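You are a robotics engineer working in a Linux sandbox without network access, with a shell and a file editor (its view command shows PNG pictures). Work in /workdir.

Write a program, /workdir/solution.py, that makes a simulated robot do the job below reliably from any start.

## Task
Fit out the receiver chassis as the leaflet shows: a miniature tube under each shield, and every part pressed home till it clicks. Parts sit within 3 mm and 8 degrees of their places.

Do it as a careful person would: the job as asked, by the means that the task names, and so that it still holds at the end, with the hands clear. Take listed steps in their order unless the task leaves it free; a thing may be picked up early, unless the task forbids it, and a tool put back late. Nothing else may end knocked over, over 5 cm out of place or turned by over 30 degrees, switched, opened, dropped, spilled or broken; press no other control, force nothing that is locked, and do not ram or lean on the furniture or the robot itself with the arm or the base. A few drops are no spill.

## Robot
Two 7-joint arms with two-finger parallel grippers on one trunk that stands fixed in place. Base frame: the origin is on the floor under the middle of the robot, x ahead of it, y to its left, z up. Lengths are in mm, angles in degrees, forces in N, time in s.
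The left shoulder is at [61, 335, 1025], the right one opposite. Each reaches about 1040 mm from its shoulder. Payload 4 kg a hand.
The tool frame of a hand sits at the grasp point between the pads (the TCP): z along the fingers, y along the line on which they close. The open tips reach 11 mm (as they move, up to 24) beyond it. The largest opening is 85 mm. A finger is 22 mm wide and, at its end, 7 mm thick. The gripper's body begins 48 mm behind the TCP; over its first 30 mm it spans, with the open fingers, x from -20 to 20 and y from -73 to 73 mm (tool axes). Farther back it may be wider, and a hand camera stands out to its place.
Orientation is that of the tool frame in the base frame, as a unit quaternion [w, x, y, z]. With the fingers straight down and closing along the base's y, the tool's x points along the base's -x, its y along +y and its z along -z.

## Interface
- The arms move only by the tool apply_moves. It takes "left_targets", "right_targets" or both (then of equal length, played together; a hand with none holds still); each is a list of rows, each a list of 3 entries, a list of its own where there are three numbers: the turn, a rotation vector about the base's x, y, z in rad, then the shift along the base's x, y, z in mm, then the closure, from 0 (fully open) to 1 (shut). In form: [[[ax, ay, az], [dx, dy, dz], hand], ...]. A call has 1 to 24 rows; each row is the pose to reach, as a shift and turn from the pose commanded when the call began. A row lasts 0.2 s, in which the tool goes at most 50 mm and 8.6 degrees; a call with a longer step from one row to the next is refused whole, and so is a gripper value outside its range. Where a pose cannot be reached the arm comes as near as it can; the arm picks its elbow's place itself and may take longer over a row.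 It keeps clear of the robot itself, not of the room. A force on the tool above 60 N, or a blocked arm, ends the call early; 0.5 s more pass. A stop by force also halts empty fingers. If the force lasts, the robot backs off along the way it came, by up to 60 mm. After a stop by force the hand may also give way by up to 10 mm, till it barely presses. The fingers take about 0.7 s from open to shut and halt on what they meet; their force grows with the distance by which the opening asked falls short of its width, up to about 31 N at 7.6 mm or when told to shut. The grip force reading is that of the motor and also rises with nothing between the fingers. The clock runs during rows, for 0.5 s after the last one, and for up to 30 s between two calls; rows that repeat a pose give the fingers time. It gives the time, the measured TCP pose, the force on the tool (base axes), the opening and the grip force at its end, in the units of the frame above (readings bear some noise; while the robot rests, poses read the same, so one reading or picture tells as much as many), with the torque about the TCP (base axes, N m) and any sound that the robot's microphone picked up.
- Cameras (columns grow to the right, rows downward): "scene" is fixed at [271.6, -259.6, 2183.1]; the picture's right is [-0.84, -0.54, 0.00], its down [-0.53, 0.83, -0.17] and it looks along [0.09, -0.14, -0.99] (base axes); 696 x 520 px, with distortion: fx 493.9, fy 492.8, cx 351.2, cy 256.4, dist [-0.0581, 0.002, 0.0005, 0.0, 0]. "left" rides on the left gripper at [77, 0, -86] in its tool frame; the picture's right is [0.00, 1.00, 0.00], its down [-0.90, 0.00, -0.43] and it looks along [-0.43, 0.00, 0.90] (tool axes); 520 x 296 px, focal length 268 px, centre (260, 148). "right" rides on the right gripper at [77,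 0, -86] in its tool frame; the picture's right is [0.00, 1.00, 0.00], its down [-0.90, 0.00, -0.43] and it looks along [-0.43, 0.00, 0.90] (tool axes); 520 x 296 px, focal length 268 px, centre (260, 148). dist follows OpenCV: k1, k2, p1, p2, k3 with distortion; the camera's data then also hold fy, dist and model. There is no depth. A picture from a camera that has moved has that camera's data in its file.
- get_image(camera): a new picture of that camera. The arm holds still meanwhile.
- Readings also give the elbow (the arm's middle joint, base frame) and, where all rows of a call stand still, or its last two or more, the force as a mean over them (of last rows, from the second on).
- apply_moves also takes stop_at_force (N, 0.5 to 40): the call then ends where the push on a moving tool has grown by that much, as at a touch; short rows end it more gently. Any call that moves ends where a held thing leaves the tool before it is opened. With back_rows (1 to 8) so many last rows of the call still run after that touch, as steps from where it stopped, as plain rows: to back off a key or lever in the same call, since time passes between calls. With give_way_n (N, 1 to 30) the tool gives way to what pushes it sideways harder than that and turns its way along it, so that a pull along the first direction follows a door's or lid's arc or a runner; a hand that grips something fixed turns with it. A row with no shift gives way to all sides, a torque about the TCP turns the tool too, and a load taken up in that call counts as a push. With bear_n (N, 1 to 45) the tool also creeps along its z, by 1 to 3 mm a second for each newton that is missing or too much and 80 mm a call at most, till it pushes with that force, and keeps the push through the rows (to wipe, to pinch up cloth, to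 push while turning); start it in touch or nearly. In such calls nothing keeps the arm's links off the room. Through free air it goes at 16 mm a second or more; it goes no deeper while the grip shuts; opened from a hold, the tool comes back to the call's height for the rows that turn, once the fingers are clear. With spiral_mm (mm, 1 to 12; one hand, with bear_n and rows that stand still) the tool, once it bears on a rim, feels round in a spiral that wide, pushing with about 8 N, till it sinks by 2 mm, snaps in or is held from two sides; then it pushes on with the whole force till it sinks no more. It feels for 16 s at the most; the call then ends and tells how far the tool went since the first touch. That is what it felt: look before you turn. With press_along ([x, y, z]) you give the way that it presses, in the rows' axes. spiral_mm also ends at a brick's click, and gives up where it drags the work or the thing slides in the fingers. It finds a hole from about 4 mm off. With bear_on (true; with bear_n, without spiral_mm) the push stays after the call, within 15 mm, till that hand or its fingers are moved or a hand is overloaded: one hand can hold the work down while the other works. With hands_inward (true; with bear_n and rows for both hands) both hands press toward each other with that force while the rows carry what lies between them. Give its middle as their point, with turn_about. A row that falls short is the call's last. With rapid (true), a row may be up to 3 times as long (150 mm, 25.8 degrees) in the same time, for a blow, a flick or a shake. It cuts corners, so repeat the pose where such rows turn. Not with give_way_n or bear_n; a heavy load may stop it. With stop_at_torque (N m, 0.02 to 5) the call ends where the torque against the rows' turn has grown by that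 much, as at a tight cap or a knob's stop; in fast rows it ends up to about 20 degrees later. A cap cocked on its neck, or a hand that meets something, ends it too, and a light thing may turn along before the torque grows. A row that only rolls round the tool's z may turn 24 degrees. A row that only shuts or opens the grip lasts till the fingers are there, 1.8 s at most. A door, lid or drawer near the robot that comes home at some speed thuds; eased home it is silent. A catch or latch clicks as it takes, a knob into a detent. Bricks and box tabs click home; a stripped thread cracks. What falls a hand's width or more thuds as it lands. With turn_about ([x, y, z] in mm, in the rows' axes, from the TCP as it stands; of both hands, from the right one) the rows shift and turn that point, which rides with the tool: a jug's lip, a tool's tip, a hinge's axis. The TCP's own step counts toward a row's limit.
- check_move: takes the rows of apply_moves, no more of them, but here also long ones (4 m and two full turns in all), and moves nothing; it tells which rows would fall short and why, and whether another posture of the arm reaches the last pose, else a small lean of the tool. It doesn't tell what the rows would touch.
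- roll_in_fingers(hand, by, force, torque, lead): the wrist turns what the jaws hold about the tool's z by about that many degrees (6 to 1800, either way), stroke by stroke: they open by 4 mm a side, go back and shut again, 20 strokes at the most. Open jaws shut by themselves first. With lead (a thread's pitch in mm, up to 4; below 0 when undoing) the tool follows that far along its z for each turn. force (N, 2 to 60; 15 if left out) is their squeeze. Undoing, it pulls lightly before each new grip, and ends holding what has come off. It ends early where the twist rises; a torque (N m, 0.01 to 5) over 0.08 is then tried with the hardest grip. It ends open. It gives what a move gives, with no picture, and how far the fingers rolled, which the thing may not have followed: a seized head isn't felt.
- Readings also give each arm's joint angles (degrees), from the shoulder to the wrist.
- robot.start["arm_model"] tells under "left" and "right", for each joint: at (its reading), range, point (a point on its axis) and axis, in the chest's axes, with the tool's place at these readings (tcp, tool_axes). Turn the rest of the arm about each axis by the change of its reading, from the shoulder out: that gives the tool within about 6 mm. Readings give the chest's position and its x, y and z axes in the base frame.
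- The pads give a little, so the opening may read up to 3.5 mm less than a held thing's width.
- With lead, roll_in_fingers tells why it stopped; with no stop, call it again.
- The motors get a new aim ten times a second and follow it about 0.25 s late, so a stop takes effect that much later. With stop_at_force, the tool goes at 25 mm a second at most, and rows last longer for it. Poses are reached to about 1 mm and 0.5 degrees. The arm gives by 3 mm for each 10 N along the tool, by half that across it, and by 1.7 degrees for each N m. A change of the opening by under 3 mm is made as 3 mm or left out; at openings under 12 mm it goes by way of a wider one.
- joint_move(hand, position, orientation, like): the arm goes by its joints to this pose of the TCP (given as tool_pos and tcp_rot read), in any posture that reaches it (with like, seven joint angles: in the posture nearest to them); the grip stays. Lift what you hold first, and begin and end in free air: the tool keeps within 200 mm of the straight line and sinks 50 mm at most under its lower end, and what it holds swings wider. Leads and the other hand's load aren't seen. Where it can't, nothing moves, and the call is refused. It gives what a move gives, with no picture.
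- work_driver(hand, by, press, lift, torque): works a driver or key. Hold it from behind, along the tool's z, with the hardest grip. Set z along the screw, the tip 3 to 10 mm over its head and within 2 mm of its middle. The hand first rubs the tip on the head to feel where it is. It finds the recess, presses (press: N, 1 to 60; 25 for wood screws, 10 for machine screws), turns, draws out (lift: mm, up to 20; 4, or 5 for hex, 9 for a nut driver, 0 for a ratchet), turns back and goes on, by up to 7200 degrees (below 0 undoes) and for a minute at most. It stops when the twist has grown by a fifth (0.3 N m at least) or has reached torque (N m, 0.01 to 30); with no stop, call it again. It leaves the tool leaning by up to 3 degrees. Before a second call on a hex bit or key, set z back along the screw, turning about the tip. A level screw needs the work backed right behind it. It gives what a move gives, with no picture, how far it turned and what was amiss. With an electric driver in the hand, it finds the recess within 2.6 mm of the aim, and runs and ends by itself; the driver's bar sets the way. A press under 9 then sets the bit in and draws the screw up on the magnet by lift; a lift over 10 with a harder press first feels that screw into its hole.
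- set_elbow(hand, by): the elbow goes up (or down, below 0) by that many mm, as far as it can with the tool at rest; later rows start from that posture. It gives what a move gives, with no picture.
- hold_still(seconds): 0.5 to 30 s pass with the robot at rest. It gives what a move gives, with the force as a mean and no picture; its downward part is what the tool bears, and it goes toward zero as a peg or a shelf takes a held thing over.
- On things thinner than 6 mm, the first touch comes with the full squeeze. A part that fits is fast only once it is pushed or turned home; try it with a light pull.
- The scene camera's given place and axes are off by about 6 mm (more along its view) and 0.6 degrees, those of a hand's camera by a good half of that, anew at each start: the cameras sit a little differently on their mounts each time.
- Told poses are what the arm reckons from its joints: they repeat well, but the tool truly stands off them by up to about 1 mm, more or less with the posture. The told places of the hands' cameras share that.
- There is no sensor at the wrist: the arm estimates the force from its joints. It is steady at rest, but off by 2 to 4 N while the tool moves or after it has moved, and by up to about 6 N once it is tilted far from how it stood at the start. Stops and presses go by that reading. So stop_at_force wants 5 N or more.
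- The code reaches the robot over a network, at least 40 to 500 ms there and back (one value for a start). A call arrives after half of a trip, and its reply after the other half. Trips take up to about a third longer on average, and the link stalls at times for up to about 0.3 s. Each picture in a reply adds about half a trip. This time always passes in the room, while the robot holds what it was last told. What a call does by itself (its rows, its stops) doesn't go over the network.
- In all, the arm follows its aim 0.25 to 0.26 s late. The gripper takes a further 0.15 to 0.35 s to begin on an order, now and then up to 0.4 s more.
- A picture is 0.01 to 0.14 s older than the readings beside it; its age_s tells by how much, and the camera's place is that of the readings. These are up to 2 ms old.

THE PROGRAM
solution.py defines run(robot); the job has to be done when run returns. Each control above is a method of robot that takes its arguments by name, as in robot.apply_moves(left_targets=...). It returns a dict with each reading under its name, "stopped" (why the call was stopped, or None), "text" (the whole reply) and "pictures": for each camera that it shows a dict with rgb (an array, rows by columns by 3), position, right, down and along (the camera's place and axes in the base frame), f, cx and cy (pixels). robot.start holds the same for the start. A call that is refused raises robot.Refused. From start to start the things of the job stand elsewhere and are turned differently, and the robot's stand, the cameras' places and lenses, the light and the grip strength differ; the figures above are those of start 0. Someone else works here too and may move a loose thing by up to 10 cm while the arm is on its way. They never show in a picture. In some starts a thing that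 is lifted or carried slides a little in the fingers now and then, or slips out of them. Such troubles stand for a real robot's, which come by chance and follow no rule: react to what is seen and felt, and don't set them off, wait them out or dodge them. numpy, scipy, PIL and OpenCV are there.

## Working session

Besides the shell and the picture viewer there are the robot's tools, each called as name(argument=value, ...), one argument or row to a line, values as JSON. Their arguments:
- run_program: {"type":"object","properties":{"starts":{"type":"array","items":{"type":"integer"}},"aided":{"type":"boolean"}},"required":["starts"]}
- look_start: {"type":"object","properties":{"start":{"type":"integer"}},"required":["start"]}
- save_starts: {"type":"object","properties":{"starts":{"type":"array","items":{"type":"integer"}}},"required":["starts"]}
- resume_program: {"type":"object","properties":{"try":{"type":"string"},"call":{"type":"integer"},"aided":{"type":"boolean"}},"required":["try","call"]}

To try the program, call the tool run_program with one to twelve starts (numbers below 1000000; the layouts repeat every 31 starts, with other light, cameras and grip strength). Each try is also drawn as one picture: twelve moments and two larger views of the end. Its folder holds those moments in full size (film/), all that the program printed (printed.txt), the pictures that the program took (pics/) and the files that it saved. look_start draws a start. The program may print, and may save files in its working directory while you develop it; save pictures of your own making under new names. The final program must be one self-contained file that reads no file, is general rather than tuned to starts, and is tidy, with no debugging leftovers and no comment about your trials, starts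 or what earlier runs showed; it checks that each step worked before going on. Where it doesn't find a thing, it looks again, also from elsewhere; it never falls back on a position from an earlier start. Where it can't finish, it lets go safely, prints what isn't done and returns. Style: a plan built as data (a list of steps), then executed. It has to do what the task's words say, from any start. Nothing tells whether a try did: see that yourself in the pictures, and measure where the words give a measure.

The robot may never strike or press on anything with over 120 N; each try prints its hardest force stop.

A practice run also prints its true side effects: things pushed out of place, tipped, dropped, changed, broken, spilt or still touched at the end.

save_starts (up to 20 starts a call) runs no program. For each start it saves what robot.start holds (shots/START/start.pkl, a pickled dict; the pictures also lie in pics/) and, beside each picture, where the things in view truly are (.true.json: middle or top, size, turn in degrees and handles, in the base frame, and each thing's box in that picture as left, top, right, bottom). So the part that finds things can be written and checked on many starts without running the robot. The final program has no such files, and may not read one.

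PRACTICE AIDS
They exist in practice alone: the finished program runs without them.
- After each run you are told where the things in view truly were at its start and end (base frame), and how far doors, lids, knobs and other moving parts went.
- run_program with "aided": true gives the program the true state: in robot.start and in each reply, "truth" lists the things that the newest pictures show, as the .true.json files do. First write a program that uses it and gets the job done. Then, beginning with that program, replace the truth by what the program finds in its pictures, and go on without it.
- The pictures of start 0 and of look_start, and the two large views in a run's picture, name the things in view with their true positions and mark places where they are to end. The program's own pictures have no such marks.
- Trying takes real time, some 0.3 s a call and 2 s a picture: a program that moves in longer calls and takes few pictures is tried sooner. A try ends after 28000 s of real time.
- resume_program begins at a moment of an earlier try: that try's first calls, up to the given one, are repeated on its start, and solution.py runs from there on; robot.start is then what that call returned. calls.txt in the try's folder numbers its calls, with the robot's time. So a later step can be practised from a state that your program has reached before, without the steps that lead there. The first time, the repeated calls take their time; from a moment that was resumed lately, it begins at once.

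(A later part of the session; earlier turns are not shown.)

```bash
cd /workdir && cat dev/hook.py dev/off.py dev/cal.py dev/rec.sh; ls runs | tail -30; ls runs/021_start78 | head -30
```

```text
import pickle as _pk
_n = [0]
def _f(x):
    if isinstance(x, np.ndarray): return '[' + ' '.join('%.1f' % v for v in x.ravel()) + ']'
    if isinstance(x, (float, np.floating)): return '%.2f' % x
    return str(x)
def note(*a):
    with open('log.txt', 'a') as o: o.write(' '.join(_f(x) for x in a) + '\n')
    if not str(a[0]).startswith('    '):
        with open('calls.log', 'a') as o: o.write('# ' + ' '.join(str(x) for x in a[:3] if not isinstance(x, np.ndarray)) + '\n')
def keep(bench, picture, tag, part):
    _n[0] += 1
    d = dict(f=picture.focal, centre=picture.centre, rgb=np.uint8(picture.rgb), tool=picture.tool, opening=picture.opening, mount=picture.arm.mount, side=picture.arm.side,
             things=[(t.name, t.pose) for t in bench.things], part=bench.things.index(part) if part in bench.things else None,
             load=bench.things.index(picture.load) if picture.load in bench.things else None, truth=getattr(picture.arm, 'truth', None))
    _pk.dump(d, open('k%03d_%s_%s.pkl' % (_n[0], tag, part.name.replace(' ', '') if part else ''), 'wb'))
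    if bench.mat is not None and tag == 'seek': _pk.dump(bench.mat.free, open('mat.pk', 'wb'))
_known = []
TN = {'capacitor':'capacitor','tall tube':'tall','short tube':'short','black tube':'black','red tube':'red metal','miniature tube':'miniature','shield':'shield','red can':'red coil','yellow can':'yellow','green can':'green','knob':'knob'}
def _things(tr): return (tr.get('things', []) if isinstance(tr, dict) else tr) or []
def judge(bench, part):
    c = moved(part.pose, UP * (part.kind.top - part.kind.plug) / 2)
    same = [t for t in _things(getattr(bench.active, 'truth', None)) if TN[part.name] in t['name']]
    if same:
        t = min(same, key=lambda t: length(c - t['centre']))
        note('  judged', c - t['centre'], 'tilt', np.degrees(np.arccos(np.clip(part.pose[2, 2], -1, 1))), 'true', t.get('tilt'))
def log_call(arm, arguments):
    o = {k: v for k, v in arguments.items() if not k.endswith('targets')}; r = arm.reply['stopped']
    n = len(arguments.get(arm.side + '_targets', ()))
    with open('calls.log', 'a') as f:
        f.write('%s t=%s n=%d %s p=%s op=%s F=%s j=%s %s %s\n' % (arm.side[0], arm.reply['time'], n, o if n else 'STILL' if 'seconds' in o else 'JOINT', arm.position.round(1), arm.opening, arm.force, arm.reading('joint angles').round(), r, arm.reply.get('heard')))
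        for t in _things(arm.reply.get('truth')):
            n, c, tilt = t['name'], np.array(t['centre'], float), t.get('tilt', 0)
            same = [k for k in _known if k[0] == n]
            if not same or min(length(k[1] - c) + abs(k[2] - tilt) for k in same) > 1.8:
                f.write('      T %s c=%s tilt=%s yaw=%s rel=%s\n' % (n, c, tilt, t.get('yaw'), moved(inverse(arm.pose), c).round(1))); _known.append((n, c, tilt))
    if (r and 'as much as was asked' not in r) or arm.reply.get('heard') not in (None, 'snap'): note('      !!', arm.reply['time'], r, arm.reply.get('heard'))
import sys,glob,pickle,time,re
for f in sorted(glob.glob('/workdir/src/[a-z]_*.py')): exec(compile(open(f).read(),f,'exec'))
np.set_printoptions(precision=2,suppress=True,linewidth=200)
CAMR=np.array([[0,1,0],[-.9026,0,-.4305],[-.4305,0,.9026]]).T
class FA:
    def __init__(s): s.mount=pose([76.8,0,-85.2],Rotation.from_matrix(CAMR).as_matrix()); s.load=None; s.m0=s.told_mount=s.mount.copy(); s.bias=np.zeros(3)
    def err(s): d=inverse(s.m0)@s.mount; return np.r_[d[:3,3],turn_vector(d[:3,:3])]
def loadpic(f,arm):
    p=pickle.load(open(f,'rb')); arm.pose=pose(p['tcp'],p['R']); arm.opening=p['open']; return Picture(p,arm)
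def p4(t): return np.r_[t.position,yaw_of(t.pose)]
def overlay(pic,wanted,things,S=2,reach=2,fingers=False):
    im=cv2.resize(np.uint8(pic.rgb[:,:,::-1]),None,fx=S,fy=S,interpolation=cv2.INTER_CUBIC)
    things=wanted+[t for t in things if t not in wanted]
    if fingers:
        for t,pts,px,mix in pic.paint(things)[1]:
            if t is None: cv2.polylines(im,[np.int32(np.round((px+.5)*S-.5))],True,(255,128,0),1)
    o,P,N,M=pic.outlines(wanted,things)
    if len(o):
        g=pic.edges(P,N,M,reach)
        for q,k in zip(pic.pixels(P),g):
            cv2.circle(im,tuple(np.round((q+.5)*S-.5).astype(int).tolist()),1,(0,255,0) if abs(k)<1 else (0,255,255) if np.isfinite(k) else (0,0,255),-1)
    return im
def mosaic(ims,cols,out='/workdir/v/a.png'):
    ims=list(ims)
    while len(ims)%cols: ims.append(ims[0]*0)
    cv2.imwrite(out,np.vstack([np.hstack(ims[i:i+cols]) for i in range(0,len(ims),cols)]))
def packed(side,rack):
    return [Thing(n,KINDS[n],rack.pose@pose((x,y,0))) for x,row in zip(RACK_ROWS,PACKING[side]) for y,n in zip((25,-25),row) if n]
def loadk(f):
    d=pickle.load(open(f,'rb')); arm=FA(); arm.mount=d['mount']; arm.pose=d['tool']; arm.opening=d['opening']; arm.side=d['side']
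    K=dict(KINDS,chassis=CHASSIS,transformer=TRANSFORMER)
    things=[Thing(n,RACKS['left' if p[1,3]>-160 else 'right'] if n=='rack' else K[n],p) for n,p in d['things']]
    arm.load=things[d['load']] if d['load'] is not None else None
    pic=Picture(dict(rgb=d['rgb'],f=d.get('f') or focal(f,d['side']),cx=260,cy=148,position=(0,0,0),right=(1,0,0),down=(0,1,0),along=(0,0,1)),arm); pic.tool=d['tool']
    if 'centre' in d: pic.centre=d['centre']
    return pic,things,(things[d['part']] if d['part'] is not None else None)
import json,os
def focal(f,side):
    return json.load(open(sorted(glob.glob(os.path.dirname(f)+'/pics/*%s*.json'%side))[0]))['f']
exec(open('/workdir/dev/off.py').read())
def loadrun(d):
    out={'right':[], 'left':[]}; arms={'right':FA(),'left':FA()}
    fs=sorted(glob.glob(d+'/pics/0*.json'))[3:13]
    for f in fs:
        side='left' if 'left' in f else 'right'; arm=arms[side]
        j=json.load(open(f)); cam=pose(j['position'],Rotation.from_matrix(np.c_[j['right'],j['down'],j['along']]).as_matrix())
        arm.pose=cam@inverse(arm.m0); arm.opening=85.
        out[side].append(Picture(dict(j,rgb=cv2.imread(f[:-4]+'png')[:,:,::-1]),arm))
    return arms,out
def scene(P):
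    ch=Thing('chassis',CHASSIS,P); return ch,[ch,Thing('transformer',TRANSFORMER,pose(TRANSFORMER_AT),ch)]
if __name__=='__main__':
    arms,pics=loadrun('/workdir/runs/020_start54'); arm=arms['left']; V=pics['left'][:4]
    ch,things=scene(level_pose(660,-164.3,788.3,0.67)); ims=[overlay(p,[ch],things,1) for p in V]
    for reaches in ((14,),(10,),(6,),(4,3,2,2),(14,10,6,4,3,2,2),(14,10,6,4,3,2,2)):
        print(reaches,fit(V,{ch:(10,10,10,0,0,3)},things,reaches,calibrate=arm),p4(ch),arm.err())
        if len(reaches)==4: ims+=[overlay(p,[ch],things,1) for p in V]
    mosaic([ims[i] for i in (0,4,1,5,2,6,3,7)],2)
#!/bin/bash
# one line per recovery
for d in "$@"; do echo "== $d swings $(grep -c '  swing' $d/log.txt)"; grep -E 'SETBACK|judged|stand up|!!|FAIL|refused' $d/log.txt | grep -v 'None thud' | python3 -c "
import sys,re
out='';last=''
for l in sys.stdin:
    l=l.strip()
    if 'DROPPED' in l: out+='\n'+l[8:13]+':'; continue
    if l.startswith('judged'):
        n=[float(x) for x in re.findall(r'-?[\d.]+',l)]; l='J%.0f/%.0f,%.0f'%(sum(x*x for x in n[:3])**.5,n[3],n[4] if len(n)>4 else -1)
    elif l.startswith('stand up'): m=re.search(r'(left|right) ([\d.]+) ([\d.]+) (\d+)',l); l='S%s%.0f'%(m.group(1)[0],float(m.group(2)))
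    else: l='<'+l.replace('SETBACK ','').replace('the ','').replace('did not get to its aim','').replace('stopped in row','row')[:80]+'>'
    if l[0]!='<' or l!=last: out+=' '+l
    if l[0]=='<': last=l
print(out[:2500])
"; done
016_start6
016_start7
016_start8
016_start9
017_start68
017_start69
017_start70
017_start71
018_start0
018_start1
018_start2
018_start3
019_start0
019_start1
019_start2
019_start3
020_start54
020_start65
020_start70
020_start71
021_start54
021_start72
021_start73
021_start74
021_start75
021_start76
021_start77
021_start78
021_start79
021_start80
calls.log
calls.txt
film
film.png
k001_look_capacitor.pkl
k002_hover_capacitor.pkl
k003_look_talltube.pkl
k004_hover_talltube.pkl
k005_look_shorttube.pkl
k006_hover_shorttube.pkl
k007_look_blacktube.pkl
k008_hover_blacktube.pkl
k009_look_redtube.pkl
k010_hover_redtube.pkl
k011_look_miniaturetube.pkl
k012_hover_miniaturetube.pkl
k013_look_miniaturetube.pkl
k014_hover_miniaturetube.pkl
k015_look_miniaturetube.pkl
k016_hover_miniaturetube.pkl
k017_look_miniaturetube.pkl
k018_hover_miniaturetube.pkl
k019_look_shield.pkl
k020_hover_shield.pkl
k021_look_shield.pkl
k022_hover_shield.pkl
k023_seek_shield.pkl
k024_seek_shield.pkl
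k025_seek_shield.pkl
k026_seek_shield.pkl
```

```bash
cd /workdir && grep -v "press\|settle" runs/021_start78/log.txt | cut -c1-200 | head -190
```

```text
find chassis 0.77 1.00 [657.9 -165.6 786.4] -0.60
calibrate 0.99 0.93 [0.3 -0.5 1.5 1.0]
chassis [658.9 -167.0 787.0] -0.22 [0.0 0.0 0.0]
find rack 0.65 1.00 [680.7 -430.4 754.4] -2.89
calibrate 1.00 0.90 [0.2 -0.4 0.6 1.0]
chassis [658.9 -167.0 787.0] -0.17 [-0.4 -0.5 -1.3]
find rack 0.70 0.99 [678.7 101.2 755.5] 4.40
  confirm rack 1.00
take capacitor right [-0.8 1.2 -0.3] 0.88 [-0.0 0.3 0.0] [-1.0 54.4 -1.0 51.2 16.1 60.4 -48.4]
  gripped [0.3 0.8 0.8] 34.70 [42.0] [-0.1 -0.6 1.7]
  confirm chassis 0.99
  hover [-0.8 1.2 0.4] 34.70 [27.6 52.8 2.3 54.2 18.0 66.1 -73.0]
  aimed [0.2 -0.6 14.7] [-0.1 -0.7 -0.4]
  in True [1.0 1.3 5.7] [2.3 1.4 -0.1] False
  home [1.1 1.2 -0.1] [4.0 2.4 -0.5] True
  confirm rack 1.00
take tall tube right [-0.6 0.6 -0.5] 0.50 [0.8 -0.1 0.0] [13.3 66.2 -42.5 45.2 27.5 39.9 17.8]
  gripped [-0.3 -0.2 -0.1] 34.70 [41.7] [-2.3 -0.1 3.1]
  confirm chassis 0.98
  hover [1.5 -1.5 0.1] 34.70 [-27.0 53.6 -51.9 88.7 25.8 23.3 28.9]
  aimed [0.2 0.6 15.0] [-1.4 0.4 1.4]
  in False [-0.3 0.8 1.9] [-1.2 -0.8 4.2] False
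  home [-0.4 1.4 0.7] [-0.9 0.1 3.9] True
  confirm rack 1.00
take short tube right [1.1 -1.4 0.4] 0.86 [-0.2 -0.1 -0.0] [-34.6 67.5 -52.8 43.0 27.6 68.0 53.7]
  gripped [-0.6 -0.0 0.3] 28.50 [42.1] [-1.7 0.4 2.1]
  confirm chassis 0.99
  hover [0.2 0.3 0.1] 28.50 [-22.3 54.7 -49.6 75.8 30.6 45.2 26.0]
  aimed [-0.4 0.5 15.5] [-2.2 -0.4 1.3]
  in False [-0.6 0.1 1.2] [-0.1 -1.1 2.9] False
  home [-0.7 0.4 0.2] [-2.2 -1.5 3.5] True
  confirm rack 1.00
take black tube right [0.1 -0.5 -0.2] 0.67 [0.3 0.5 0.0] [12.8 64.2 -37.5 50.3 32.4 39.3 4.0]
  gripped [-0.5 0.2 -0.3] 25.70 [41.8] [-1.1 -0.1 2.0]
  confirm chassis 0.98
  hover [-0.1 0.0 -0.3] 25.70 [-32.2 51.5 -48.9 89.9 29.4 25.1 21.4]
  aimed [0.4 0.0 14.8] [-2.1 -1.1 2.3]
  in True [-0.0 0.2 10.3] [0.5 0.2 0.3] False
  home [-0.5 1.0 0.5] [1.0 3.2 0.0] True
  confirm rack 1.00
take red tube right [-0.4 0.1 -0.1] 0.56 [0.5 0.7 -0.0] [20.3 59.9 -28.4 51.3 29.9 48.9 -10.7]
  gripped [-0.0 -0.5 0.3] 26.10 [41.8] [-1.8 0.1 0.8]
  confirm chassis 0.99
  hover [-0.2 0.2 0.1] 25.70 [-25.2 47.3 -37.8 83.7 24.3 35.1 14.9]
  aimed [0.5 0.2 15.9] [-0.9 -0.1 1.2]
  in False [-0.2 1.0 1.5] [-0.6 1.0 5.0] False
  home [0.2 1.8 0.3] [-0.5 1.2 2.1] True
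  confirm rack 1.00
take miniature tube left [0.0 -0.7 -0.1] 0.71 [0.7 0.3 -0.0] [14.3 50.4 -23.9 67.2 32.3 55.8 -48.6]
  gripped [0.3 0.3 0.5] 18.30 [41.9] [0.7 2.4 1.8]
  confirm chassis 0.99
  hover [-0.2 -0.2 -0.8] 18.30 [25.2 55.2 -24.7 58.0 34.1 60.8 -52.1]
  aimed [1.3 -0.5 9.9] [0.2 0.4 0.8]
  in True [0.0 0.7 2.0] [0.4 0.7 0.5] False
  home [0.1 1.3 0.9] [2.8 0.8 0.0] True
  swing [-57.9 7.4 -44.6 105.9 -1.3 44.6 15.6] [42.1 56.0 0.0 50.9 8.0 60.0 -31.0]
  confirm rack 1.00
take miniature tube right [0.1 -0.5 0.2] 0.95 [-0.1 0.2 0.0] [41.8 55.7 0.4 51.3 7.6 60.0 -30.1]
  gripped [-0.4 0.7 0.3] 18.30 [41.8] [-1.4 -0.3 1.7]
  confirm chassis 0.99
  hover [-0.4 0.0 0.8] 18.30 [20.1 42.4 -0.9 80.6 5.2 42.5 -14.5]
  aimed [0.2 0.1 10.4] [0.6 -0.1 0.1]
  in True [-0.3 1.6 1.0] [0.7 3.1 -3.3] True
  home [-0.3 1.6 1.0] [0.4 2.9 -3.0] True
  confirm rack 1.00
take miniature tube right [-0.6 0.2 0.2] 0.72 [-0.3 0.5 -0.0] [-7.7 48.1 -0.7 66.5 0.1 60.4 4.4]
  gripped [0.5 0.2 -0.0] 17.90 [41.8] [-0.2 -1.2 1.6]
  confirm chassis 1.00
  hover [0.0 0.3 0.3] 17.90 [11.7 45.7 0.1 72.4 1.0 56.9 -12.5]
  aimed [-0.4 0.1 10.0] [-1.4 0.5 1.4]
  in False [0.2 1.0 1.6] [-1.5 2.1 4.7] False
  home [0.3 1.7 0.3] [-1.1 1.4 3.8] True
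  confirm rack 1.00
take miniature tube right [-0.3 -0.5 -0.1] 0.72 [-0.0 -0.2 0.0] [-13.3 42.3 -0.7 78.8 -0.7 54.0 10.3]
  gripped [0.1 -0.3 -0.0] 17.90 [42.0] [-1.2 -0.3 1.3]
  confirm chassis 0.99
  hover [0.4 -0.1 -0.2] 17.90 [3.3 44.2 0.1 75.5 0.7 55.4 -4.0]
  aimed [0.4 0.7 9.7] [0.1 -0.5 1.4]
  in False [-0.0 1.1 1.1] [-1.0 1.3 3.1] False
  home [0.1 1.7 -0.2] [-1.1 2.1 3.2] True
  confirm rack 1.00
take shield right [0.5 -0.3 -0.0] 0.70 [-0.2 0.1 -0.0] [35.1 54.0 -2.9 53.3 5.4 63.1 -16.5]
  gripped [-0.4 -0.6 -0.4] 24.60 [41.7] [-1.1 -0.3 1.4]
  confirm chassis 0.99
  hover [-0.4 -0.5 0.4] 24.60 [25.9 47.3 -2.7 59.2 4.1 64.0 -11.3]
  aimed [0.6 -0.0 57.8] [-0.9 0.1 1.1]
  in True [-0.1 1.1 1.1] [0.0 0.6 1.0] False
  home [-0.1 1.8 -0.1] [2.2 3.4 -0.7] True
  confirm rack 1.00
take shield left [-0.8 0.2 -0.1] 0.74 [0.9 -0.1 -0.0] [6.2 43.8 -23.2 81.9 29.4 39.6 -27.0]
  gripped [-0.3 0.4 0.0] 24.60 [41.8] [1.3 1.0 0.7]
  confirm chassis 1.00
  hover [0.3 0.2 -0.9] 24.60 [32.8 54.8 -20.9 49.1 28.6 61.4 -34.6]
  aimed [0.3 0.2 58.2] [0.7 1.4 -0.8]
  in True [0.2 -0.7 7.9] [-0.3 -0.4 2.6] False
  home [-0.7 0.6 7.0] [1.1 -0.1 0.5] False
SETBACK shield the shield does not go in
  rest 3.73 [660.0 234.5 793.1]
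  down True [-0.3 0.0 0.4] [21.7 58.9 7.8 61.1 13.3 67.0 -113.0]
  swing [3.8 45.0 -1.1 60.6 1.0 74.2 -94.6] [13.0 47.3 0.0 56.2 -0.0 76.5 77.0]
seek shield [659.7 240.0 758.9] 0.43 [659.4 238.1 766.9] [-0.0 0.0 1.0] -0.06 [863.5 258.6 751.6] [0.9 -0.5 -0.0] -0.06 [833.4 271.0 766.9] [-0.0 0.0 1.0]
  judged [-0.6 -1.9 -1.1] tilt 0.00 true 0
take shield left [0.0 0.0 0.0] 0.74 [0.2 0.1 0.0] [35.1 42.4 36.8 92.3 -29.3 35.2 -0.1]
  gripped [-0.3 -0.8 -0.0] 25.40 [41.8] [0.4 0.8 -1.2]
  confirm chassis 1.00
  hover [0.1 -0.2 -0.1] 25.40 [52.1 55.1 32.2 50.1 -22.4 60.9 -10.9]
  aimed [-0.3 -0.2 58.9] [0.8 0.9 0.7]
  in True [0.2 -0.4 7.0] [-0.7 0.3 0.5] False
  home [0.1 0.5 6.6] [0.0 0.3 -1.6] False
SETBACK shield the shield does not go in
  rest 3.73 [660.0 234.5 793.0]
  down True [-0.2 -0.3 0.2] [40.6 67.9 56.8 62.6 -33.2 71.3 -86.3]
seek shield [659.9 239.6 758.9] 0.44 [659.5 237.4 766.9] [0.0 0.0 1.0] -0.05 [866.5 249.7 769.6] [-0.0 -0.4 0.9] -0.06 [858.9 256.6 751.5] [0.9 -0.4 0.0]
  judged [-0.5 -1.6 -1.1] tilt 0.00 true 0
take shield left [0.0 0.0 0.0] 0.72 [-0.4 0.3 0.0] [13.0 39.4 15.6 90.9 -33.8 37.7 56.2]
  gripped [-0.5 -0.3 0.4] 25.70 [42.1] [0.7 1.6 0.0]
  confirm chassis 1.00
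  hover [-0.2 -0.1 -0.0] 25.70 [52.7 55.5 34.7 49.7 -24.9 61.8 -9.6]
  aimed [-0.1 0.1 57.7] [1.0 1.5 1.6]
  in True [0.0 -0.6 6.7] [0.2 0.4 -0.4] False
  home [1.0 -0.0 -5.2] [1.1 -0.2 -1.4] False
  top True [-0.5 -0.9 7.1] [-0.4 0.3 -0.7]
  topped [-1.0 1.3 1.7] True
  confirm rack 1.00
take shield right [-0.6 -2.0 0.1] 0.69 [-0.1 0.5 -0.0] [-1.5 40.7 9.0 80.3 -5.7 54.4 -9.9]
  gripped [0.1 0.4 -0.4] 24.60 [41.9] [-1.4 0.1 2.2]
  confirm chassis 1.00
  hover [-0.1 0.6 0.7] 24.60 [16.9 43.0 8.7 67.1 -3.9 65.8 -27.2]
  aimed [-0.3 -0.1 57.6] [-1.1 0.1 0.4]
  in False [0.7 1.2 1.7] [0.2 0.2 2.9] False
  home [0.8 1.7 0.2] [1.4 1.1 3.1] True
  confirm rack 1.00
take shield right [0.8 -0.2 -0.0] 0.63 [-0.2 0.6 -0.0] [-13.9 48.5 -2.6 63.9 0.0 62.9 27.7]
  gripped [-0.2 0.2 0.1] 24.60 [41.4] [-0.7 0.2 1.5]
  confirm chassis 0.99
  hover [0.9 -0.2 0.1] 24.60 [0.3 41.1 -3.3 70.9 0.8 63.0 14.5]
  aimed [-0.2 0.2 57.5] [-2.5 0.3 0.8]
  in True [-0.6 1.1 1.3] [2.4 0.1 1.0] False
  home [-0.7 1.6 0.0] [2.8 0.7 0.2] True
  confirm rack 1.00
take red can right [-0.7 0.5 0.0] 0.71 [0.4 0.2 -0.0] [-6.3 51.2 1.9 59.8 -2.6 59.2 6.3]
  gripped [0.6 -0.0 0.6] 21.80 [42.1] [-1.1 0.5 1.8]
  confirm chassis 0.99
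  hover [-1.5 -0.2 0.1] 21.80 [26.4 47.7 3.5 67.3 1.7 56.0 -24.9]
  aimed [0.5 -0.8 11.0] [-1.3 -1.0 1.5]
  in False [0.1 1.0 1.6] [0.4 1.8 2.7] False
  home [0.7 1.9 0.4] [-1.6 0.8 3.4] True
  confirm rack 1.00
take yellow can right [-0.3 0.4 -0.3] 0.92 [0.2 0.0 -0.0] [45.2 62.2 12.1 43.4 9.1 51.0 -41.7]
  gripped [0.3 0.4 1.4] 21.80 [41.7] [-0.7 0.2 2.3]
  confirm chassis 1.00
  hover [0.1 -0.0 -0.6] 21.80 [28.7 36.1 12.3 100.8 10.7 15.8 -30.5]
  aimed [0.5 0.2 11.2] [-1.3 1.4 1.1]
  in True [0.3 0.2 10.7] [0.5 0.4 -0.1] False
  home [0.1 2.0 3.9] [0.6 0.7 -0.2] True
  confirm rack 0.99
take green can right [-0.0 -1.2 0.1] 0.71 [0.4 0.1 -0.0] [-13.5 52.5 -4.3 57.3 2.5 60.6 7.7]
  gripped [-0.8 0.0 -0.2] 21.80 [42.0] [-1.3 0.6 1.8]
  confirm chassis 0.97
  hover [0.6 0.3 0.4] 21.80 [6.4 41.2 -2.7 81.6 4.6 47.3 -11.5]
  aimed [0.1 0.2 10.7] [-1.9 -0.2 1.0]
  in False [0.3 1.1 1.9] [-0.3 1.3 5.1] False
  home [0.5 1.8 0.9] [0.0 0.9 3.1] True
  confirm rack 1.00
take knob right [0.4 -0.7 0.2] 0.65 [-0.1 0.0 0.0] [37.7 53.4 -2.9 60.3 6.0 61.9 -37.6]
  gripped [0.6 -0.1 0.2] 24.20 [41.8] [-0.8 0.3 2.4]
  confirm chassis 1.00
  hover [-0.5 -0.5 0.0] 24.20 [24.7 45.6 -2.5 74.7 4.7 55.2 -29.2]
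  aimed [0.4 -0.4 16.2] [-0.4 -0.3 1.6]
  in True [0.6 -0.5 14.6] [-0.7 -0.7 0.5] False
  home [-0.9 -0.6 13.1] [-0.8 0.3 -0.7] False
SETBACK knob the knob does not go in
  rest 4.89 [619.1 79.5 784.2]
  down True [-0.1 0.1 0.0] [33.4 63.8 -8.4 49.1 9.1 62.6 -10.9]
  swing [41.8 49.7 51.2 61.6 -36.8 83.4 -88.2] [28.1 50.1 0.0 47.8 -0.0 82.1 61.9]
seek knob [619.9 80.1 774.0] 0.57 [620.6 78.7 763.8] [0.0 -0.0 1.0] 0.12 [620.4 79.2 763.8] [-0.0 0.0 -1.0] 0.10 [618.3 78.9 768.6] [-1.0 0.0 0.0]
take knob left [0.0 0.0 0.0] 0.56 [0.4 -0.4 -0.0] [37.4 50.2 23.3 69.9 -16.3 59.6 -41.6]
  gripped [0.2 -0.1 0.9] 24.20 [41.3] [0.2 0.8 1.1]
  confirm chassis 0.99
  hover [0.4 -0.2 -0.9] 24.20 [43.1 57.0 13.7 50.3 -9.5 69.4 -22.9]
  aimed [0.2 -0.4 15.3] [0.5 1.0 1.5]
  in True [0.1 -0.3 14.8] [-0.4 0.4 0.6] False
  home [-0.9 1.8 0.6] [1.1 -2.3 -0.2] True
  confirm rack 1.00
take knob right [0.2 -0.6 0.0] 0.63 [0.3 1.7 -0.0] [-5.7 37.6 4.5 93.8 -4.8 43.8 9.8]
  gripped [-0.2 -0.3 0.4] 24.20 [41.7] [-0.6 -0.4 0.8]
  confirm chassis 0.97
  hover [-0.4 0.2 1.0] 24.20 [20.9 41.6 5.9 83.0 -3.2 51.1 -15.3]
  aimed [0.3 0.1 16.3] [-0.2 -0.8 1.3]
  in True [-0.2 -0.8 11.8] [-0.2 1.1 0.3] False
```

```bash
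cd /workdir && awk '/take shield left/{c++} c>=1' runs/021_start78/log.txt | head -90 | cut -c1-160; grep -n "T .*shield" runs/021_start78/calls.log | cut -c1-200
```

```text
take shield left [-0.8 0.2 -0.1] 0.74 [0.9 -0.1 -0.0] [6.2 43.8 -23.2 81.9 29.4 39.6 -27.0]
  gripped [-0.3 0.4 0.0] 24.60 [41.8] [1.3 1.0 0.7]
    settle 0.76 0.14 1.32 0.13
  confirm chassis 1.00
  hover [0.3 0.2 -0.9] 24.60 [32.8 54.8 -20.9 49.1 28.6 61.4 -34.6]
  aimed [0.3 0.2 58.2] [0.7 1.4 -0.8]
  in True [0.2 -0.7 7.9] [-0.3 -0.4 2.6] False
    press [-0.2 0.1 -0.1] [0.4 -0.7 5.2] [-0.0 -0.0] False 24.60
    press [-0.4 0.2 -0.1] [1.0 -1.8 7.3] [0.1 -0.2] False 24.60
    press [-0.5 0.2 -0.1] [-0.4 -1.2 11.1] [0.4 -0.4] False 24.60
    press [-0.6 0.6 -0.2] [-0.1 -1.0 13.8] [0.5 -0.6] False 24.60
    press [-0.6 0.5 -0.2] [-1.2 -0.2 17.5] [0.7 -1.0] False 24.60
    press [-0.8 0.5 -0.3] [-0.8 -0.3 20.1] [0.9 -1.2] False 24.60
    press [-0.8 0.3 -0.4] [-1.9 0.4 23.6] [1.1 -1.4] False 24.60
    press [-0.8 0.4 -0.5] [-1.9 -0.5 26.0] [1.2 -1.5] False 24.60
    press [-0.7 0.3 -0.6] [-1.6 0.0 28.8] [1.4 -1.7] False 24.60
  home [-0.7 0.6 7.0] [1.1 -0.1 0.5] False
SETBACK shield the shield does not go in
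  rest 3.73 [660.0 234.5 793.1]
  down True [-0.3 0.0 0.4] [21.7 58.9 7.8 61.1 13.3 67.0 -113.0]
    settle 1.47 0.28 1.37 0.28
    settle 1.19 0.14 0.86 0.10
  swing [3.8 45.0 -1.1 60.6 1.0 74.2 -94.6] [13.0 47.3 0.0 56.2 -0.0 76.5 77.0]
    settle 1.46 0.10 0.94 0.10
    settle 1.63 0.21 1.26 0.19
seek shield [659.7 240.0 758.9] 0.43 [659.4 238.1 766.9] [-0.0 0.0 1.0] -0.06 [863.5 258.6 751.6] [0.9 -0.5 -0.0] -0.06 [833.4 271.0 766.9] [-0.0 0.0 1.0]
  judged [-0.6 -1.9 -1.1] tilt 0.00 true 0
    settle 1.36 0.21 1.28 0.19
take shield left [0.0 0.0 0.0] 0.74 [0.2 0.1 0.0] [35.1 42.4 36.8 92.3 -29.3 35.2 -0.1]
  gripped [-0.3 -0.8 -0.0] 25.40 [41.8] [0.4 0.8 -1.2]
    settle 1.02 0.20 1.36 0.22
  confirm chassis 1.00
  hover [0.1 -0.2 -0.1] 25.40 [52.1 55.1 32.2 50.1 -22.4 60.9 -10.9]
  aimed [-0.3 -0.2 58.9] [0.8 0.9 0.7]
  in True [0.2 -0.4 7.0] [-0.7 0.3 0.5] False
    press [-0.1 0.2 0.0] [-0.4 -0.1 3.3] [-0.1 0.0] False 25.00
    press [-0.1 0.2 0.0] [-1.6 0.0 7.0] [-0.1 -0.1] False 25.00
    press [-0.2 0.3 0.0] [-1.5 0.3 9.6] [-0.2 -0.1] False 25.00
    press [-0.4 0.4 0.0] [-1.0 0.0 12.4] [-0.3 -0.2] False 25.00
    press [-0.5 0.4 0.0] [-0.5 0.0 15.1] [-0.2 -0.4] False 25.00
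    press [-0.4 0.2 -0.2] [-0.1 -0.2 17.9] [-0.0 -0.6] False 25.00
    press [-0.4 0.3 -0.2] [0.0 -1.0 20.6] [0.1 -0.7] False 25.00
    press [-0.4 0.2 -0.3] [-1.5 0.0 24.1] [0.3 -0.9] False 25.00
    press [-0.5 0.2 -0.4] [-1.7 0.6 27.0] [0.3 -1.0] False 25.00
  home [0.1 0.5 6.6] [0.0 0.3 -1.6] False
SETBACK shield the shield does not go in
  rest 3.73 [660.0 234.5 793.0]
  down True [-0.2 -0.3 0.2] [40.6 67.9 56.8 62.6 -33.2 71.3 -86.3]
    settle 1.36 0.17 1.28 0.22
    settle 1.61 0.24 1.06 0.13
    settle 1.77 0.26 1.52 0.25
    settle 1.19 0.19 0.99 0.17
seek shield [659.9 239.6 758.9] 0.44 [659.5 237.4 766.9] [0.0 0.0 1.0] -0.05 [866.5 249.7 769.6] [-0.0 -0.4 0.9] -0.06 [858.9 256.6 751.5] [0.9 -0.4 0.0]
  judged [-0.5 -1.6 -1.1] tilt 0.00 true 0
    settle 1.18 0.22 1.06 0.22
take shield left [0.0 0.0 0.0] 0.72 [-0.4 0.3 0.0] [13.0 39.4 15.6 90.9 -33.8 37.7 56.2]
  gripped [-0.5 -0.3 0.4] 25.70 [42.1] [0.7 1.6 0.0]
    settle 1.60 0.16 1.58 0.16
  confirm chassis 1.00
  hover [-0.2 -0.1 -0.0] 25.70 [52.7 55.5 34.7 49.7 -24.9 61.8 -9.6]
  aimed [-0.1 0.1 57.7] [1.0 1.5 1.6]
  in True [0.0 -0.6 6.7] [0.2 0.4 -0.4] False
    press [-0.1 0.0 -0.1] [0.5 0.4 2.1] [0.0 0.0] False 25.70
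    press [-0.2 0.1 -0.1] [-0.6 0.5 5.3] [0.1 0.1] False 25.70
    press [-0.4 0.2 -0.1] [-0.4 0.4 7.8] [0.1 0.1] False 25.70
    press [-0.5 0.2 -0.2] [0.1 0.5 10.5] [0.2 0.0] False 25.70
    press [-0.5 0.2 -0.2] [-1.0 0.1 13.9] [0.5 0.0] False 25.70
    press [-0.6 0.3 -0.2] [-0.9 0.0 16.7] [0.6 -0.1] False 25.70
    press [-0.5 0.2 -0.4] [-0.4 0.1 19.2] [0.7 -0.2] False 25.70
    press [-0.3 0.0 -0.7] [-0.1 0.3 22.2] [0.9 -0.2] False 25.70
    press [-0.4 0.1 -1.3] [0.0 -0.3 23.7] [1.0 -0.2] False 25.70
    press [-0.4 0.1 -3.4] [0.8 -0.9 24.9] [1.1 -0.3] False 25.70
    press [-0.3 0.3 -6.0] [0.5 -0.7 25.6] [1.4 -0.4] False 25.70
    press [-0.5 0.2 -8.5] [0.2 0.2 25.3] [1.5 -0.6] False 25.70
    press [-0.1 0.1 -12.6] [0.8 0.2 24.8] [1.8 -0.7] False 25.70
  home [1.0 -0.0 -5.2] [1.1 -0.2 -1.4] False
  top True [-0.5 -0.9 7.1] [-0.4 0.3 -0.7]
    press [-0.2 1.9 -2.7] [-0.3 0.1 -0.1] [-0.0 0.0] False 0.00
    press [-0.4 0.7 -4.2] [-0.5 0.7 1.4] [0.0 -0.7] False 0.00
    press [-0.1 0.4 -4.5] [-1.1 1.1 5.0] [0.1 -0.9] False 0.00
    press [-0.3 0.5 -4.7] [-0.9 0.9 7.8] [0.0 -1.0] False 0.00
    press [-0.6 0.6 -4.9] [-0.7 0.4 10.0] [0.1 -1.1] False 0.00
    press [-1.3 0.3 -5.1] [-1.4 0.4 12.6] [0.2 -1.3] False 0.00
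    press [-1.2 0.8 -6.0] [-1.1 -0.1 14.8] [0.6 -1.4] True 0.00
  topped [-1.0 1.3 1.7] True
    settle 1.70 0.17 1.61 0.25
  confirm rack 1.00
take shield right [-0.6 -2.0 0.1] 0.69 [-0.1 0.5 -0.0] [-1.5 40.7 9.0 80.3 -5.7 54.4 -9.9]
  gripped [0.1 0.4 -0.4] 24.60 [41.9] [-1.4 0.1 2.2]
    settle 2.11 0.20 1.65 0.16
8:      T tube shield c=[629.  75. 783.] tilt=0 yaw=-85.0 rel=[-149.2  526.   321.6]
10:      T tube shield c=[677. 128. 783.] tilt=0 yaw=-85.0 rel=[-197.2  579.   321.6]
12:      T tube shield c=[ 631. -401.  783.] tilt=0 yaw=-93.0 rel=[-151.2   50.   321.6]
14:      T tube shield c=[ 681. -454.  783.] tilt=0 yaw=-93.0 rel=[-201.2   -3.   321.6]
235:      T tube shield c=[629.  73. 783.] tilt=0 yaw=-86.0 rel=[-54.5  -1.5  16. ]
334:      T tube shield c=[ 630. -403.  783.] tilt=0 yaw=-92.0 rel=[  0.8 -50.8  12.3]
367:      T tube shield c=[629.  72. 783.] tilt=1 yaw=-86.0 rel=[-0.3 -0.8 26.5]
370:      T tube shield c=[630.  72. 809.] tilt=1 yaw=-86.0 rel=[ 0.5 -0.6 26.8]
372:      T tube shield c=[657. -34. 891.] tilt=1 yaw=-90.0 rel=[ 0.1 -0.4 26.1]
377:      T tube shield c=[657. -35. 882.] tilt=1 yaw=-90.0 rel=[ 0.4  0.1 26.6]
379:      T tube shield c=[657. -35. 874.] tilt=1 yaw=-90.0 rel=[ 0.1  0.2 26.5]
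382:      T tube shield c=[656. -34. 818.] tilt=1 yaw=-90.0 rel=[-0.1  0.1 25.7]
389:      T tube shield c=[656. -34. 816.] tilt=1 yaw=-90.0 rel=[-0.   0.3 26.7]
391:      T tube shield c=[656. -33. 816.] tilt=0 yaw=-90.0 rel=[-0.1 -0.1 26.5]
403:      T tube shield c=[677. 125. 783.] tilt=0 yaw=-86.0 rel=[-3.6 -0.  26.1]
406:      T tube shield c=[677. 126. 810.] tilt=0 yaw=-86.0 rel=[-4.2 -1.1 25.5]
408:      T tube shield c=[ 654. -124.  891.] tilt=0 yaw=-90.0 rel=[-3.9 -0.1 25.9]
413:      T tube shield c=[ 655. -122.  881.] tilt=0 yaw=-90.0 rel=[-3.8 -0.8 26. ]
415:      T tube shield c=[ 655. -122.  874.] tilt=0 yaw=-90.0 rel=[-4.3 -0.7 25.4]
418:      T tube shield c=[ 656. -123.  823.] tilt=0 yaw=-90.0 rel=[-3.7 -0.7 26.3]
424:      T tube shield c=[ 655. -123.  823.] tilt=1 yaw=-90.0 rel=[-4.2 -0.  26. ]
435:      T tube shield c=[660. 239. 789.] tilt=0 yaw=18.0 rel=[-3.8  0.  25.4]
437:      T tube shield c=[660. 240. 768.] tilt=1 yaw=18.0 rel=[-3.6  0.3 25.8]
464:      T tube shield c=[661. 238. 768.] tilt=0 yaw=17.0 rel=[-2.2 -0.2 25.8]
467:      T tube shield c=[661. 238. 794.] tilt=0 yaw=17.0 rel=[-3.  -0.2 25.9]
469:      T tube shield c=[ 656. -123.  891.] tilt=0 yaw=-12.0 rel=[-2.7 -0.4 25.3]
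488:      T tube shield c=[ 656. -122.  823.] tilt=2 yaw=-15.0 rel=[-2.8 -0.7 25.1]
493:      T tube shield c=[660. 241. 789.] tilt=2 yaw=93.0 rel=[-1.9  0.1 25.9]
495:      T tube shield c=[660. 241. 768.] tilt=2 yaw=93.0 rel=[-2.1  0.1 26. ]
516:      T tube shield c=[659. 238. 768.] tilt=1 yaw=93.0 rel=[-3.8 -0.6 25.6]
519:      T tube shield c=[660. 238. 794.] tilt=1 yaw=93.0 rel=[-3.8 -0.4 25.8]
521:      T tube shield c=[ 655. -122.  892.] tilt=1 yaw=108.0 rel=[-4.1 -0.4 25.5]
526:      T tube shield c=[ 655. -122.  882.] tilt=1 yaw=108.0 rel=[-3.6 -1.2 25.6]
528:      T tube shield c=[ 655. -123.  874.] tilt=1 yaw=108.0 rel=[-3.6 -0.1 25.4]
548:      T tube shield c=[ 654. -122.  823.] tilt=0 yaw=108.0 rel=[-0.4 -1.4 13.4]
554:      T tube shield c=[ 656. -121.  817.] tilt=0 yaw=110.0 rel=[-17.4  -3.5  54.9]
562:      T tube shield c=[ 656. -121.  817.] tilt=2 yaw=110.0 rel=[-15.2  -3.9  50.3]
564:      T tube shield c=[ 656. -121.  816.] tilt=1 yaw=110.0 rel=[-15.2  -3.4  50.4]
576:      T tube shield c=[ 630. -405.  783.] tilt=1 yaw=-92.0 rel=[ 0.4  0.2 26.3]
579:      T tube shield c=[ 629. -405.  809.] tilt=0 yaw=-92.0 rel=[-0.1 -0.2 26.7]
581:      T tube shield c=[ 656. -211.  890.] tilt=1 yaw=-90.0 rel=[-0.5  0.3 25.7]
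586:      T tube shield c=[ 655. -211.  882.] tilt=1 yaw=-90.0 rel=[-0.5  0.1 25.7]
588:      T tube shield c=[ 655. -211.  874.] tilt=1 yaw=-91.0 rel=[-0.4 -0.  25.8]
591:      T tube shield c=[ 656. -210.  817.] tilt=1 yaw=-90.0 rel=[-0.1  0.3 26.8]
598:      T tube shield c=[ 656. -209.  816.] tilt=0 yaw=-90.0 rel=[-0.2 -0.1 26.3]
609:      T tube shield c=[ 681. -456.  783.] tilt=0 yaw=-92.0 rel=[ 0.8 -0.2 26.9]
612:      T tube shield c=[ 681. -457.  810.] tilt=0 yaw=-92.0 rel=[ 0.4  0.7 27.1]
614:      T tube shield c=[ 656. -298.  891.] tilt=0 yaw=-90.0 rel=[ 0.2  0.1 26.3]
619:      T tube shield c=[ 656. -298.  882.] tilt=1 yaw=-90.0 rel=[-0.2 -0.4 27.1]
621:      T tube shield c=[ 657. -298.  874.] tilt=0 yaw=-90.0 rel=[ 0.8 -0.2 26.4]
624:      T tube shield c=[ 656. -297.  817.] tilt=0 yaw=-90.0 rel=[ 0.2 -0.3 27.1]
```

```bash
cd /workdir && awk '/take knob right/{c++} c>=1' runs/021_start78/log.txt | head -70 | cut -c1-160; for d in runs/021_*; do echo $d; grep -E "^calibrate|^chassis" $d/log.txt; done
```

```text
take knob right [0.4 -0.7 0.2] 0.65 [-0.1 0.0 0.0] [37.7 53.4 -2.9 60.3 6.0 61.9 -37.6]
  gripped [0.6 -0.1 0.2] 24.20 [41.8] [-0.8 0.3 2.4]
    settle 1.77 0.17 1.77 0.28
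  confirm chassis 1.00
  hover [-0.5 -0.5 0.0] 24.20 [24.7 45.6 -2.5 74.7 4.7 55.2 -29.2]
  aimed [0.4 -0.4 16.2] [-0.4 -0.3 1.6]
  in True [0.6 -0.5 14.6] [-0.7 -0.7 0.5] False
    press [-0.2 -0.1 0.0] [0.4 -0.2 3.9] [-0.1 -0.1] False 24.20
    press [-0.2 -0.1 0.0] [-1.1 -1.0 8.4] [0.1 -0.1] False 24.20
    press [-0.3 -0.2 0.0] [-0.8 -0.9 12.3] [0.0 -0.1] False 24.20
    press [-0.5 -0.2 0.0] [0.0 -0.5 15.5] [0.1 -0.1] False 24.20
    press [-0.5 -0.3 -0.1] [-1.6 -1.4 20.2] [0.3 -0.1] False 24.20
    press [-0.4 -0.4 -0.3] [-0.8 -1.2 23.2] [0.3 -0.1] False 24.20
    press [-0.2 -0.3 -1.7] [-0.5 -1.3 24.1] [0.4 -0.1] False 24.20
    press [-0.1 -0.3 -2.1] [-0.8 -1.3 28.1] [0.4 -0.1] False 24.20
  home [-0.9 -0.6 13.1] [-0.8 0.3 -0.7] False
SETBACK knob the knob does not go in
  rest 4.89 [619.1 79.5 784.2]
  down True [-0.1 0.1 0.0] [33.4 63.8 -8.4 49.1 9.1 62.6 -10.9]
    settle 1.51 0.24 1.30 0.24
    settle 1.02 0.15 0.93 0.13
  swing [41.8 49.7 51.2 61.6 -36.8 83.4 -88.2] [28.1 50.1 0.0 47.8 -0.0 82.1 61.9]
    settle 1.37 0.14 1.29 0.22
    settle 1.40 0.20 1.59 0.20
seek knob [619.9 80.1 774.0] 0.57 [620.6 78.7 763.8] [0.0 -0.0 1.0] 0.12 [620.4 79.2 763.8] [-0.0 0.0 -1.0] 0.10 [618.3 78.9 768.6] [-1.0 0.0 0.0]
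    settle 1.66 0.15 1.54 0.25
take knob left [0.0 0.0 0.0] 0.56 [0.4 -0.4 -0.0] [37.4 50.2 23.3 69.9 -16.3 59.6 -41.6]
  gripped [0.2 -0.1 0.9] 24.20 [41.3] [0.2 0.8 1.1]
    settle 0.93 0.27 1.20 0.24
  confirm chassis 0.99
  hover [0.4 -0.2 -0.9] 24.20 [43.1 57.0 13.7 50.3 -9.5 69.4 -22.9]
  aimed [0.2 -0.4 15.3] [0.5 1.0 1.5]
  in True [0.1 -0.3 14.8] [-0.4 0.4 0.6] False
    press [-0.2 0.8 -0.4] [0.1 0.5 3.3] [-0.0 0.0] False 24.20
    press [-0.4 1.3 -1.1] [-0.3 0.8 6.2] [0.0 -0.2] False 24.20
    press [-0.5 1.3 -1.2] [-1.3 2.2 10.8] [0.2 -0.7] False 24.20
    press [-0.6 1.4 -1.2] [-1.4 2.9 14.7] [0.2 -1.0] False 24.20
    press [-0.6 1.5 -1.3] [-2.2 3.4 17.0] [0.3 -1.2] False 24.20
    press [-1.1 2.2 -14.3] [2.4 -1.6 4.9] [0.4 -1.5] True 24.20
  home [-0.9 1.8 0.6] [1.1 -2.3 -0.2] True
    settle 2.04 0.14 1.94 0.16
  confirm rack 1.00
take knob right [0.2 -0.6 0.0] 0.63 [0.3 1.7 -0.0] [-5.7 37.6 4.5 93.8 -4.8 43.8 9.8]
  gripped [-0.2 -0.3 0.4] 24.20 [41.7] [-0.6 -0.4 0.8]
    settle 1.98 0.24 1.73 0.24
  confirm chassis 0.97
  hover [-0.4 0.2 1.0] 24.20 [20.9 41.6 5.9 83.0 -3.2 51.1 -15.3]
  aimed [0.3 0.1 16.3] [-0.2 -0.8 1.3]
  in True [-0.2 -0.8 11.8] [-0.2 1.1 0.3] False
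    press [0.1 0.0 -0.1] [-0.1 -0.3 4.1] [-0.0 0.1] False 24.20
    press [0.0 0.0 -0.1] [-0.7 -1.1 8.5] [-0.1 0.1] False 24.20
    press [-0.1 0.0 -0.1] [-2.0 -0.5 13.1] [-0.1 -0.0] False 24.20
    press [-0.2 -0.1 -0.1] [-1.4 -0.4 16.9] [-0.3 -0.1] False 24.20
    press [-0.3 -0.1 -0.2] [-1.6 -1.0 21.1] [-0.4 -0.1] False 24.20
    press [-0.4 -0.1 -0.2] [-1.8 -1.1 24.8] [-0.4 -0.1] False 24.20
    press [0.0 2.4 -12.8] [7.7 3.7 9.0] [-0.4 -0.2] False 24.20
    press [-0.1 2.7 -13.9] [0.2 2.4 14.3] [0.3 -0.8] True 24.20
  home [-0.1 2.2 -2.0] [2.9 0.1 0.4] True
    settle 2.09 0.19 1.90 0.12
  confirm rack 1.00
take knob right [0.3 -0.1 0.4] 0.67 [-0.0 -0.0 -0.0] [43.8 57.8 3.9 50.5 -0.5 67.2 -28.0]
  gripped [-0.3 0.1 -0.0] 23.80 [41.9] [-0.7 -0.2 2.5]
    settle 1.40 0.11 1.78 0.11
  confirm chassis 0.99
  hover [0.7 -0.0 -0.1] 23.80 [7.9 39.2 1.0 87.8 -1.3 48.2 3.4]
  aimed [0.5 0.5 15.9] [-0.7 -0.3 -0.2]
  in True [0.5 1.1 13.6] [0.3 0.7 1.0] False
    press [0.0 -0.2 0.1] [-0.7 1.3 5.0] [0.0 0.1] False 23.80
    press [-0.8 0.4 -5.5] [3.8 2.6 0.4] [-0.0 0.3] False 23.80
    press [-0.3 0.4 -8.7] [0.6 3.4 1.1] [0.7 0.4] False 23.80
runs/021_start54
calibrate 0.99 0.88 [-0.1 -0.0 2.0 1.0]
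chassis [660.0 -163.7 788.0] 0.07 [0.0 0.0 0.0]
calibrate 1.00 0.98 [0.2 0.7 1.1 1.0]
chassis [660.0 -163.7 788.0] -0.20 [0.7 0.4 0.4]
runs/021_start72
calibrate 0.99 0.87 [-0.9 -0.4 1.3 1.0]
chassis [660.5 -166.2 787.6] 0.03 [0.0 0.0 0.0]
calibrate 0.94 0.75 [-1.0 -0.7 -1.3 1.0]
chassis [660.5 -166.2 787.6] 0.76 [-1.7 -1.8 -1.9]
runs/021_start73
calibrate 0.99 0.88 [-0.3 -0.9 1.2 1.0]
chassis [662.1 -167.4 788.6] -0.41 [0.0 0.0 0.0]
calibrate 0.99 0.81 [-1.7 -0.3 1.0 1.0]
chassis [662.1 -167.4 788.6] 0.69 [0.4 -2.5 1.3]
runs/021_start74
calibrate 0.99 0.92 [-0.6 -0.5 1.3 1.0]
chassis [660.3 -165.7 787.9] 0.15 [0.0 0.0 0.0]
calibrate 0.99 0.89 [-0.9 -0.4 1.3 1.0]
chassis [660.3 -165.7 787.9] 0.10 [-0.1 -0.4 -0.6]
runs/021_start75
calibrate 0.99 0.89 [-0.6 -0.2 1.2 1.0]
chassis [661.0 -165.1 787.9] 0.04 [0.0 0.0 0.0]
calibrate 0.93 0.77 [-0.8 -1.0 -0.5 1.0]
chassis [661.0 -165.1 787.9] 1.15 [-1.1 -1.7 -0.7]
runs/021_start76
calibrate 0.99 0.88 [0.5 -0.2 0.1 1.0]
chassis [658.7 -166.3 787.6] -0.12 [0.0 0.0 0.0]
calibrate 0.98 0.93 [-0.3 -0.3 1.8 1.0]
chassis [658.7 -166.3 787.6] -0.32 [0.2 0.7 -0.8]
runs/021_start77
calibrate 0.99 0.88 [-0.9 0.2 1.1 1.0]
chassis [662.0 -164.6 788.0] 0.06 [0.0 0.0 0.0]
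calibrate 0.99 0.86 [-0.8 0.7 1.5 1.0]
chassis [662.0 -164.6 788.0] -0.34 [0.9 -0.1 0.2]
runs/021_start78
calibrate 0.99 0.93 [0.3 -0.5 1.5 1.0]
chassis [658.9 -167.0 787.0] -0.22 [0.0 0.0 0.0]
calibrate 1.00 0.90 [0.2 -0.4 0.6 1.0]
chassis [658.9 -167.0 787.0] -0.17 [-0.4 -0.5 -1.3]
runs/021_start79
calibrate 1.00 0.87 [0.2 -0.8 1.8 1.0]
chassis [659.2 -167.3 786.8] -0.26 [0.0 0.0 0.0]
calibrate 0.98 0.88 [-1.1 -0.8 2.1 1.0]
chassis [659.2 -167.3 786.8] 0.18 [-1.3 -0.6 -1.0]
runs/021_start80
calibrate 1.00 0.89 [0.2 -0.6 0.5 1.0]
chassis [659.7 -165.6 787.5] 0.22 [0.0 0.0 0.0]
calibrate 0.99 0.92 [0.6 -0.6 -2.5 1.0]
chassis [659.7 -165.6 787.5] 0.80 [-2.7 -1.9 -1.5]
```

```bash
cd /workdir && ls runs/021_start78/pics | head -12; cat runs/021_start78/pics/$(ls runs/021_start78/pics | grep json | sed -n 3p); echo; cat runs/021_start78/pics/$(ls runs/021_start78/pics | grep json | sed -n 5p); echo; head -30 runs/021_start78/calls.txt | cut -c1-250; grep STILL runs/021_start78/calls.log | head -8 | cut -c1-200; cat start0/pics/000_right.json
```

```text
000_left.json
000_left.png
000_right.json
000_right.png
000_scene.json
000_scene.png
018_right.json
018_right.png
022_right.json
022_right.png
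025_right.json
025_right.png
{"position": [-64.7, -379.9, 2112.1], "right": [-0.3275, -0.9448, 0.0], "down": [-0.858, 0.2974, -0.4188], "along": [0.3957, -0.1372, -0.9081], "f": 440.6, "cx": 351.2, "cy": 256.4, "fy": 439.5, "dist": [-0.0581, 0.002, 0.0005, 0.0, 0], "model": "radial", "age_s": 0.039}
{"position": [659.2, -166.2, 1056.7], "right": [0.6451, -0.7642, 0.0021], "down": [-0.7642, -0.6449, 0.0104], "along": [-0.0066, -0.0084, -1.0], "f": 268.3, "cx": 260.0, "cy": 148.0, "age_s": 0.032}
1 2.8 s apply_moves
2 6.4 s joint_move
3 9.2 s joint_move
4 12.0 s joint_move
5 14.8 s joint_move
6 17.6 s joint_move
7 18.6 s apply_moves
8 21.5 s joint_move
9 24.5 s joint_move
10 27.4 s joint_move
11 30.5 s apply_moves
12 31.7 s hold_still
13 32.0 s get_image
14 36.5 s apply_moves
15 37.7 s hold_still
16 38.0 s get_image
17 39.9 s apply_moves
18 41.1 s hold_still
19 41.4 s get_image
20 43.8 s apply_moves
21 45.1 s hold_still
22 45.4 s get_image
23 47.5 s apply_moves
24 48.8 s hold_still
25 49.0 s get_image
26 52.0 s apply_moves
27 53.3 s hold_still
28 53.6 s get_image
29 56.3 s apply_moves
30 59.7 s apply_moves
r t=31.7 n=0 STILL p=[ 629.5 -160.5 1077.9] op=85.0 F=[-1.1 -0.2 -0.2] j=[ 17.  23.  -6.  77.  14.  57. -28.] None None
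r t=37.7 n=0 STILL p=[ 634.1 -187.   947.3] op=85.0 F=[-0.2 -1.1  1.6] j=[-10.  33. -27.  91.   3.  38.  28.] None None
r t=41.1 n=0 STILL p=[ 674.2 -164.1  948.8] op=85.0 F=[-1.  -0.7  0.7] j=[12. 44. -8. 61.  7. 68. -9.] None None
r t=45.1 n=0 STILL p=[ 581.  -166.6  930.6] op=85.0 F=[1.  0.9 0.1] j=[ 58.  27.  41. 121.  33.  -0. -58.] None None
r t=48.8 n=0 STILL p=[ 629.7 -247.6  946.9] op=85.0 F=[-1.2  1.3  0.5] j=[ 32.  32.  21.  90.  12.  44. -58.] None None
r t=53.3 n=0 STILL p=[ 635.9 -427.6  953.9] op=85.0 F=[-0.3 -0.8  0.5] j=[-30.  29. -27.  95.  16.  34.  -2.] None None
l t=60.9 n=0 STILL p=[639.1 -25.9 947.6] op=85.0 F=[-0.5  1.1 -1.6] j=[ 41.  45.   1.  63.  23.  60. -65.] None None
l t=64.6 n=0 STILL p=[597.1 -41.6 931.4] op=85.0 F=[ 1.6  1.1 -0.5] j=[ 49.  33.  12. 101.  47.  11. -65.] None None
{"position": [195.2, -604.8, 1105.3], "right": [0.0002, 1.0, -0.0008], "down": [0.903, 0.0002, 0.4296], "along": [0.4296, -0.0008, -0.903], "f": 268.3, "cx": 260.0, "cy": 148.0, "age_s": 0.049}
```

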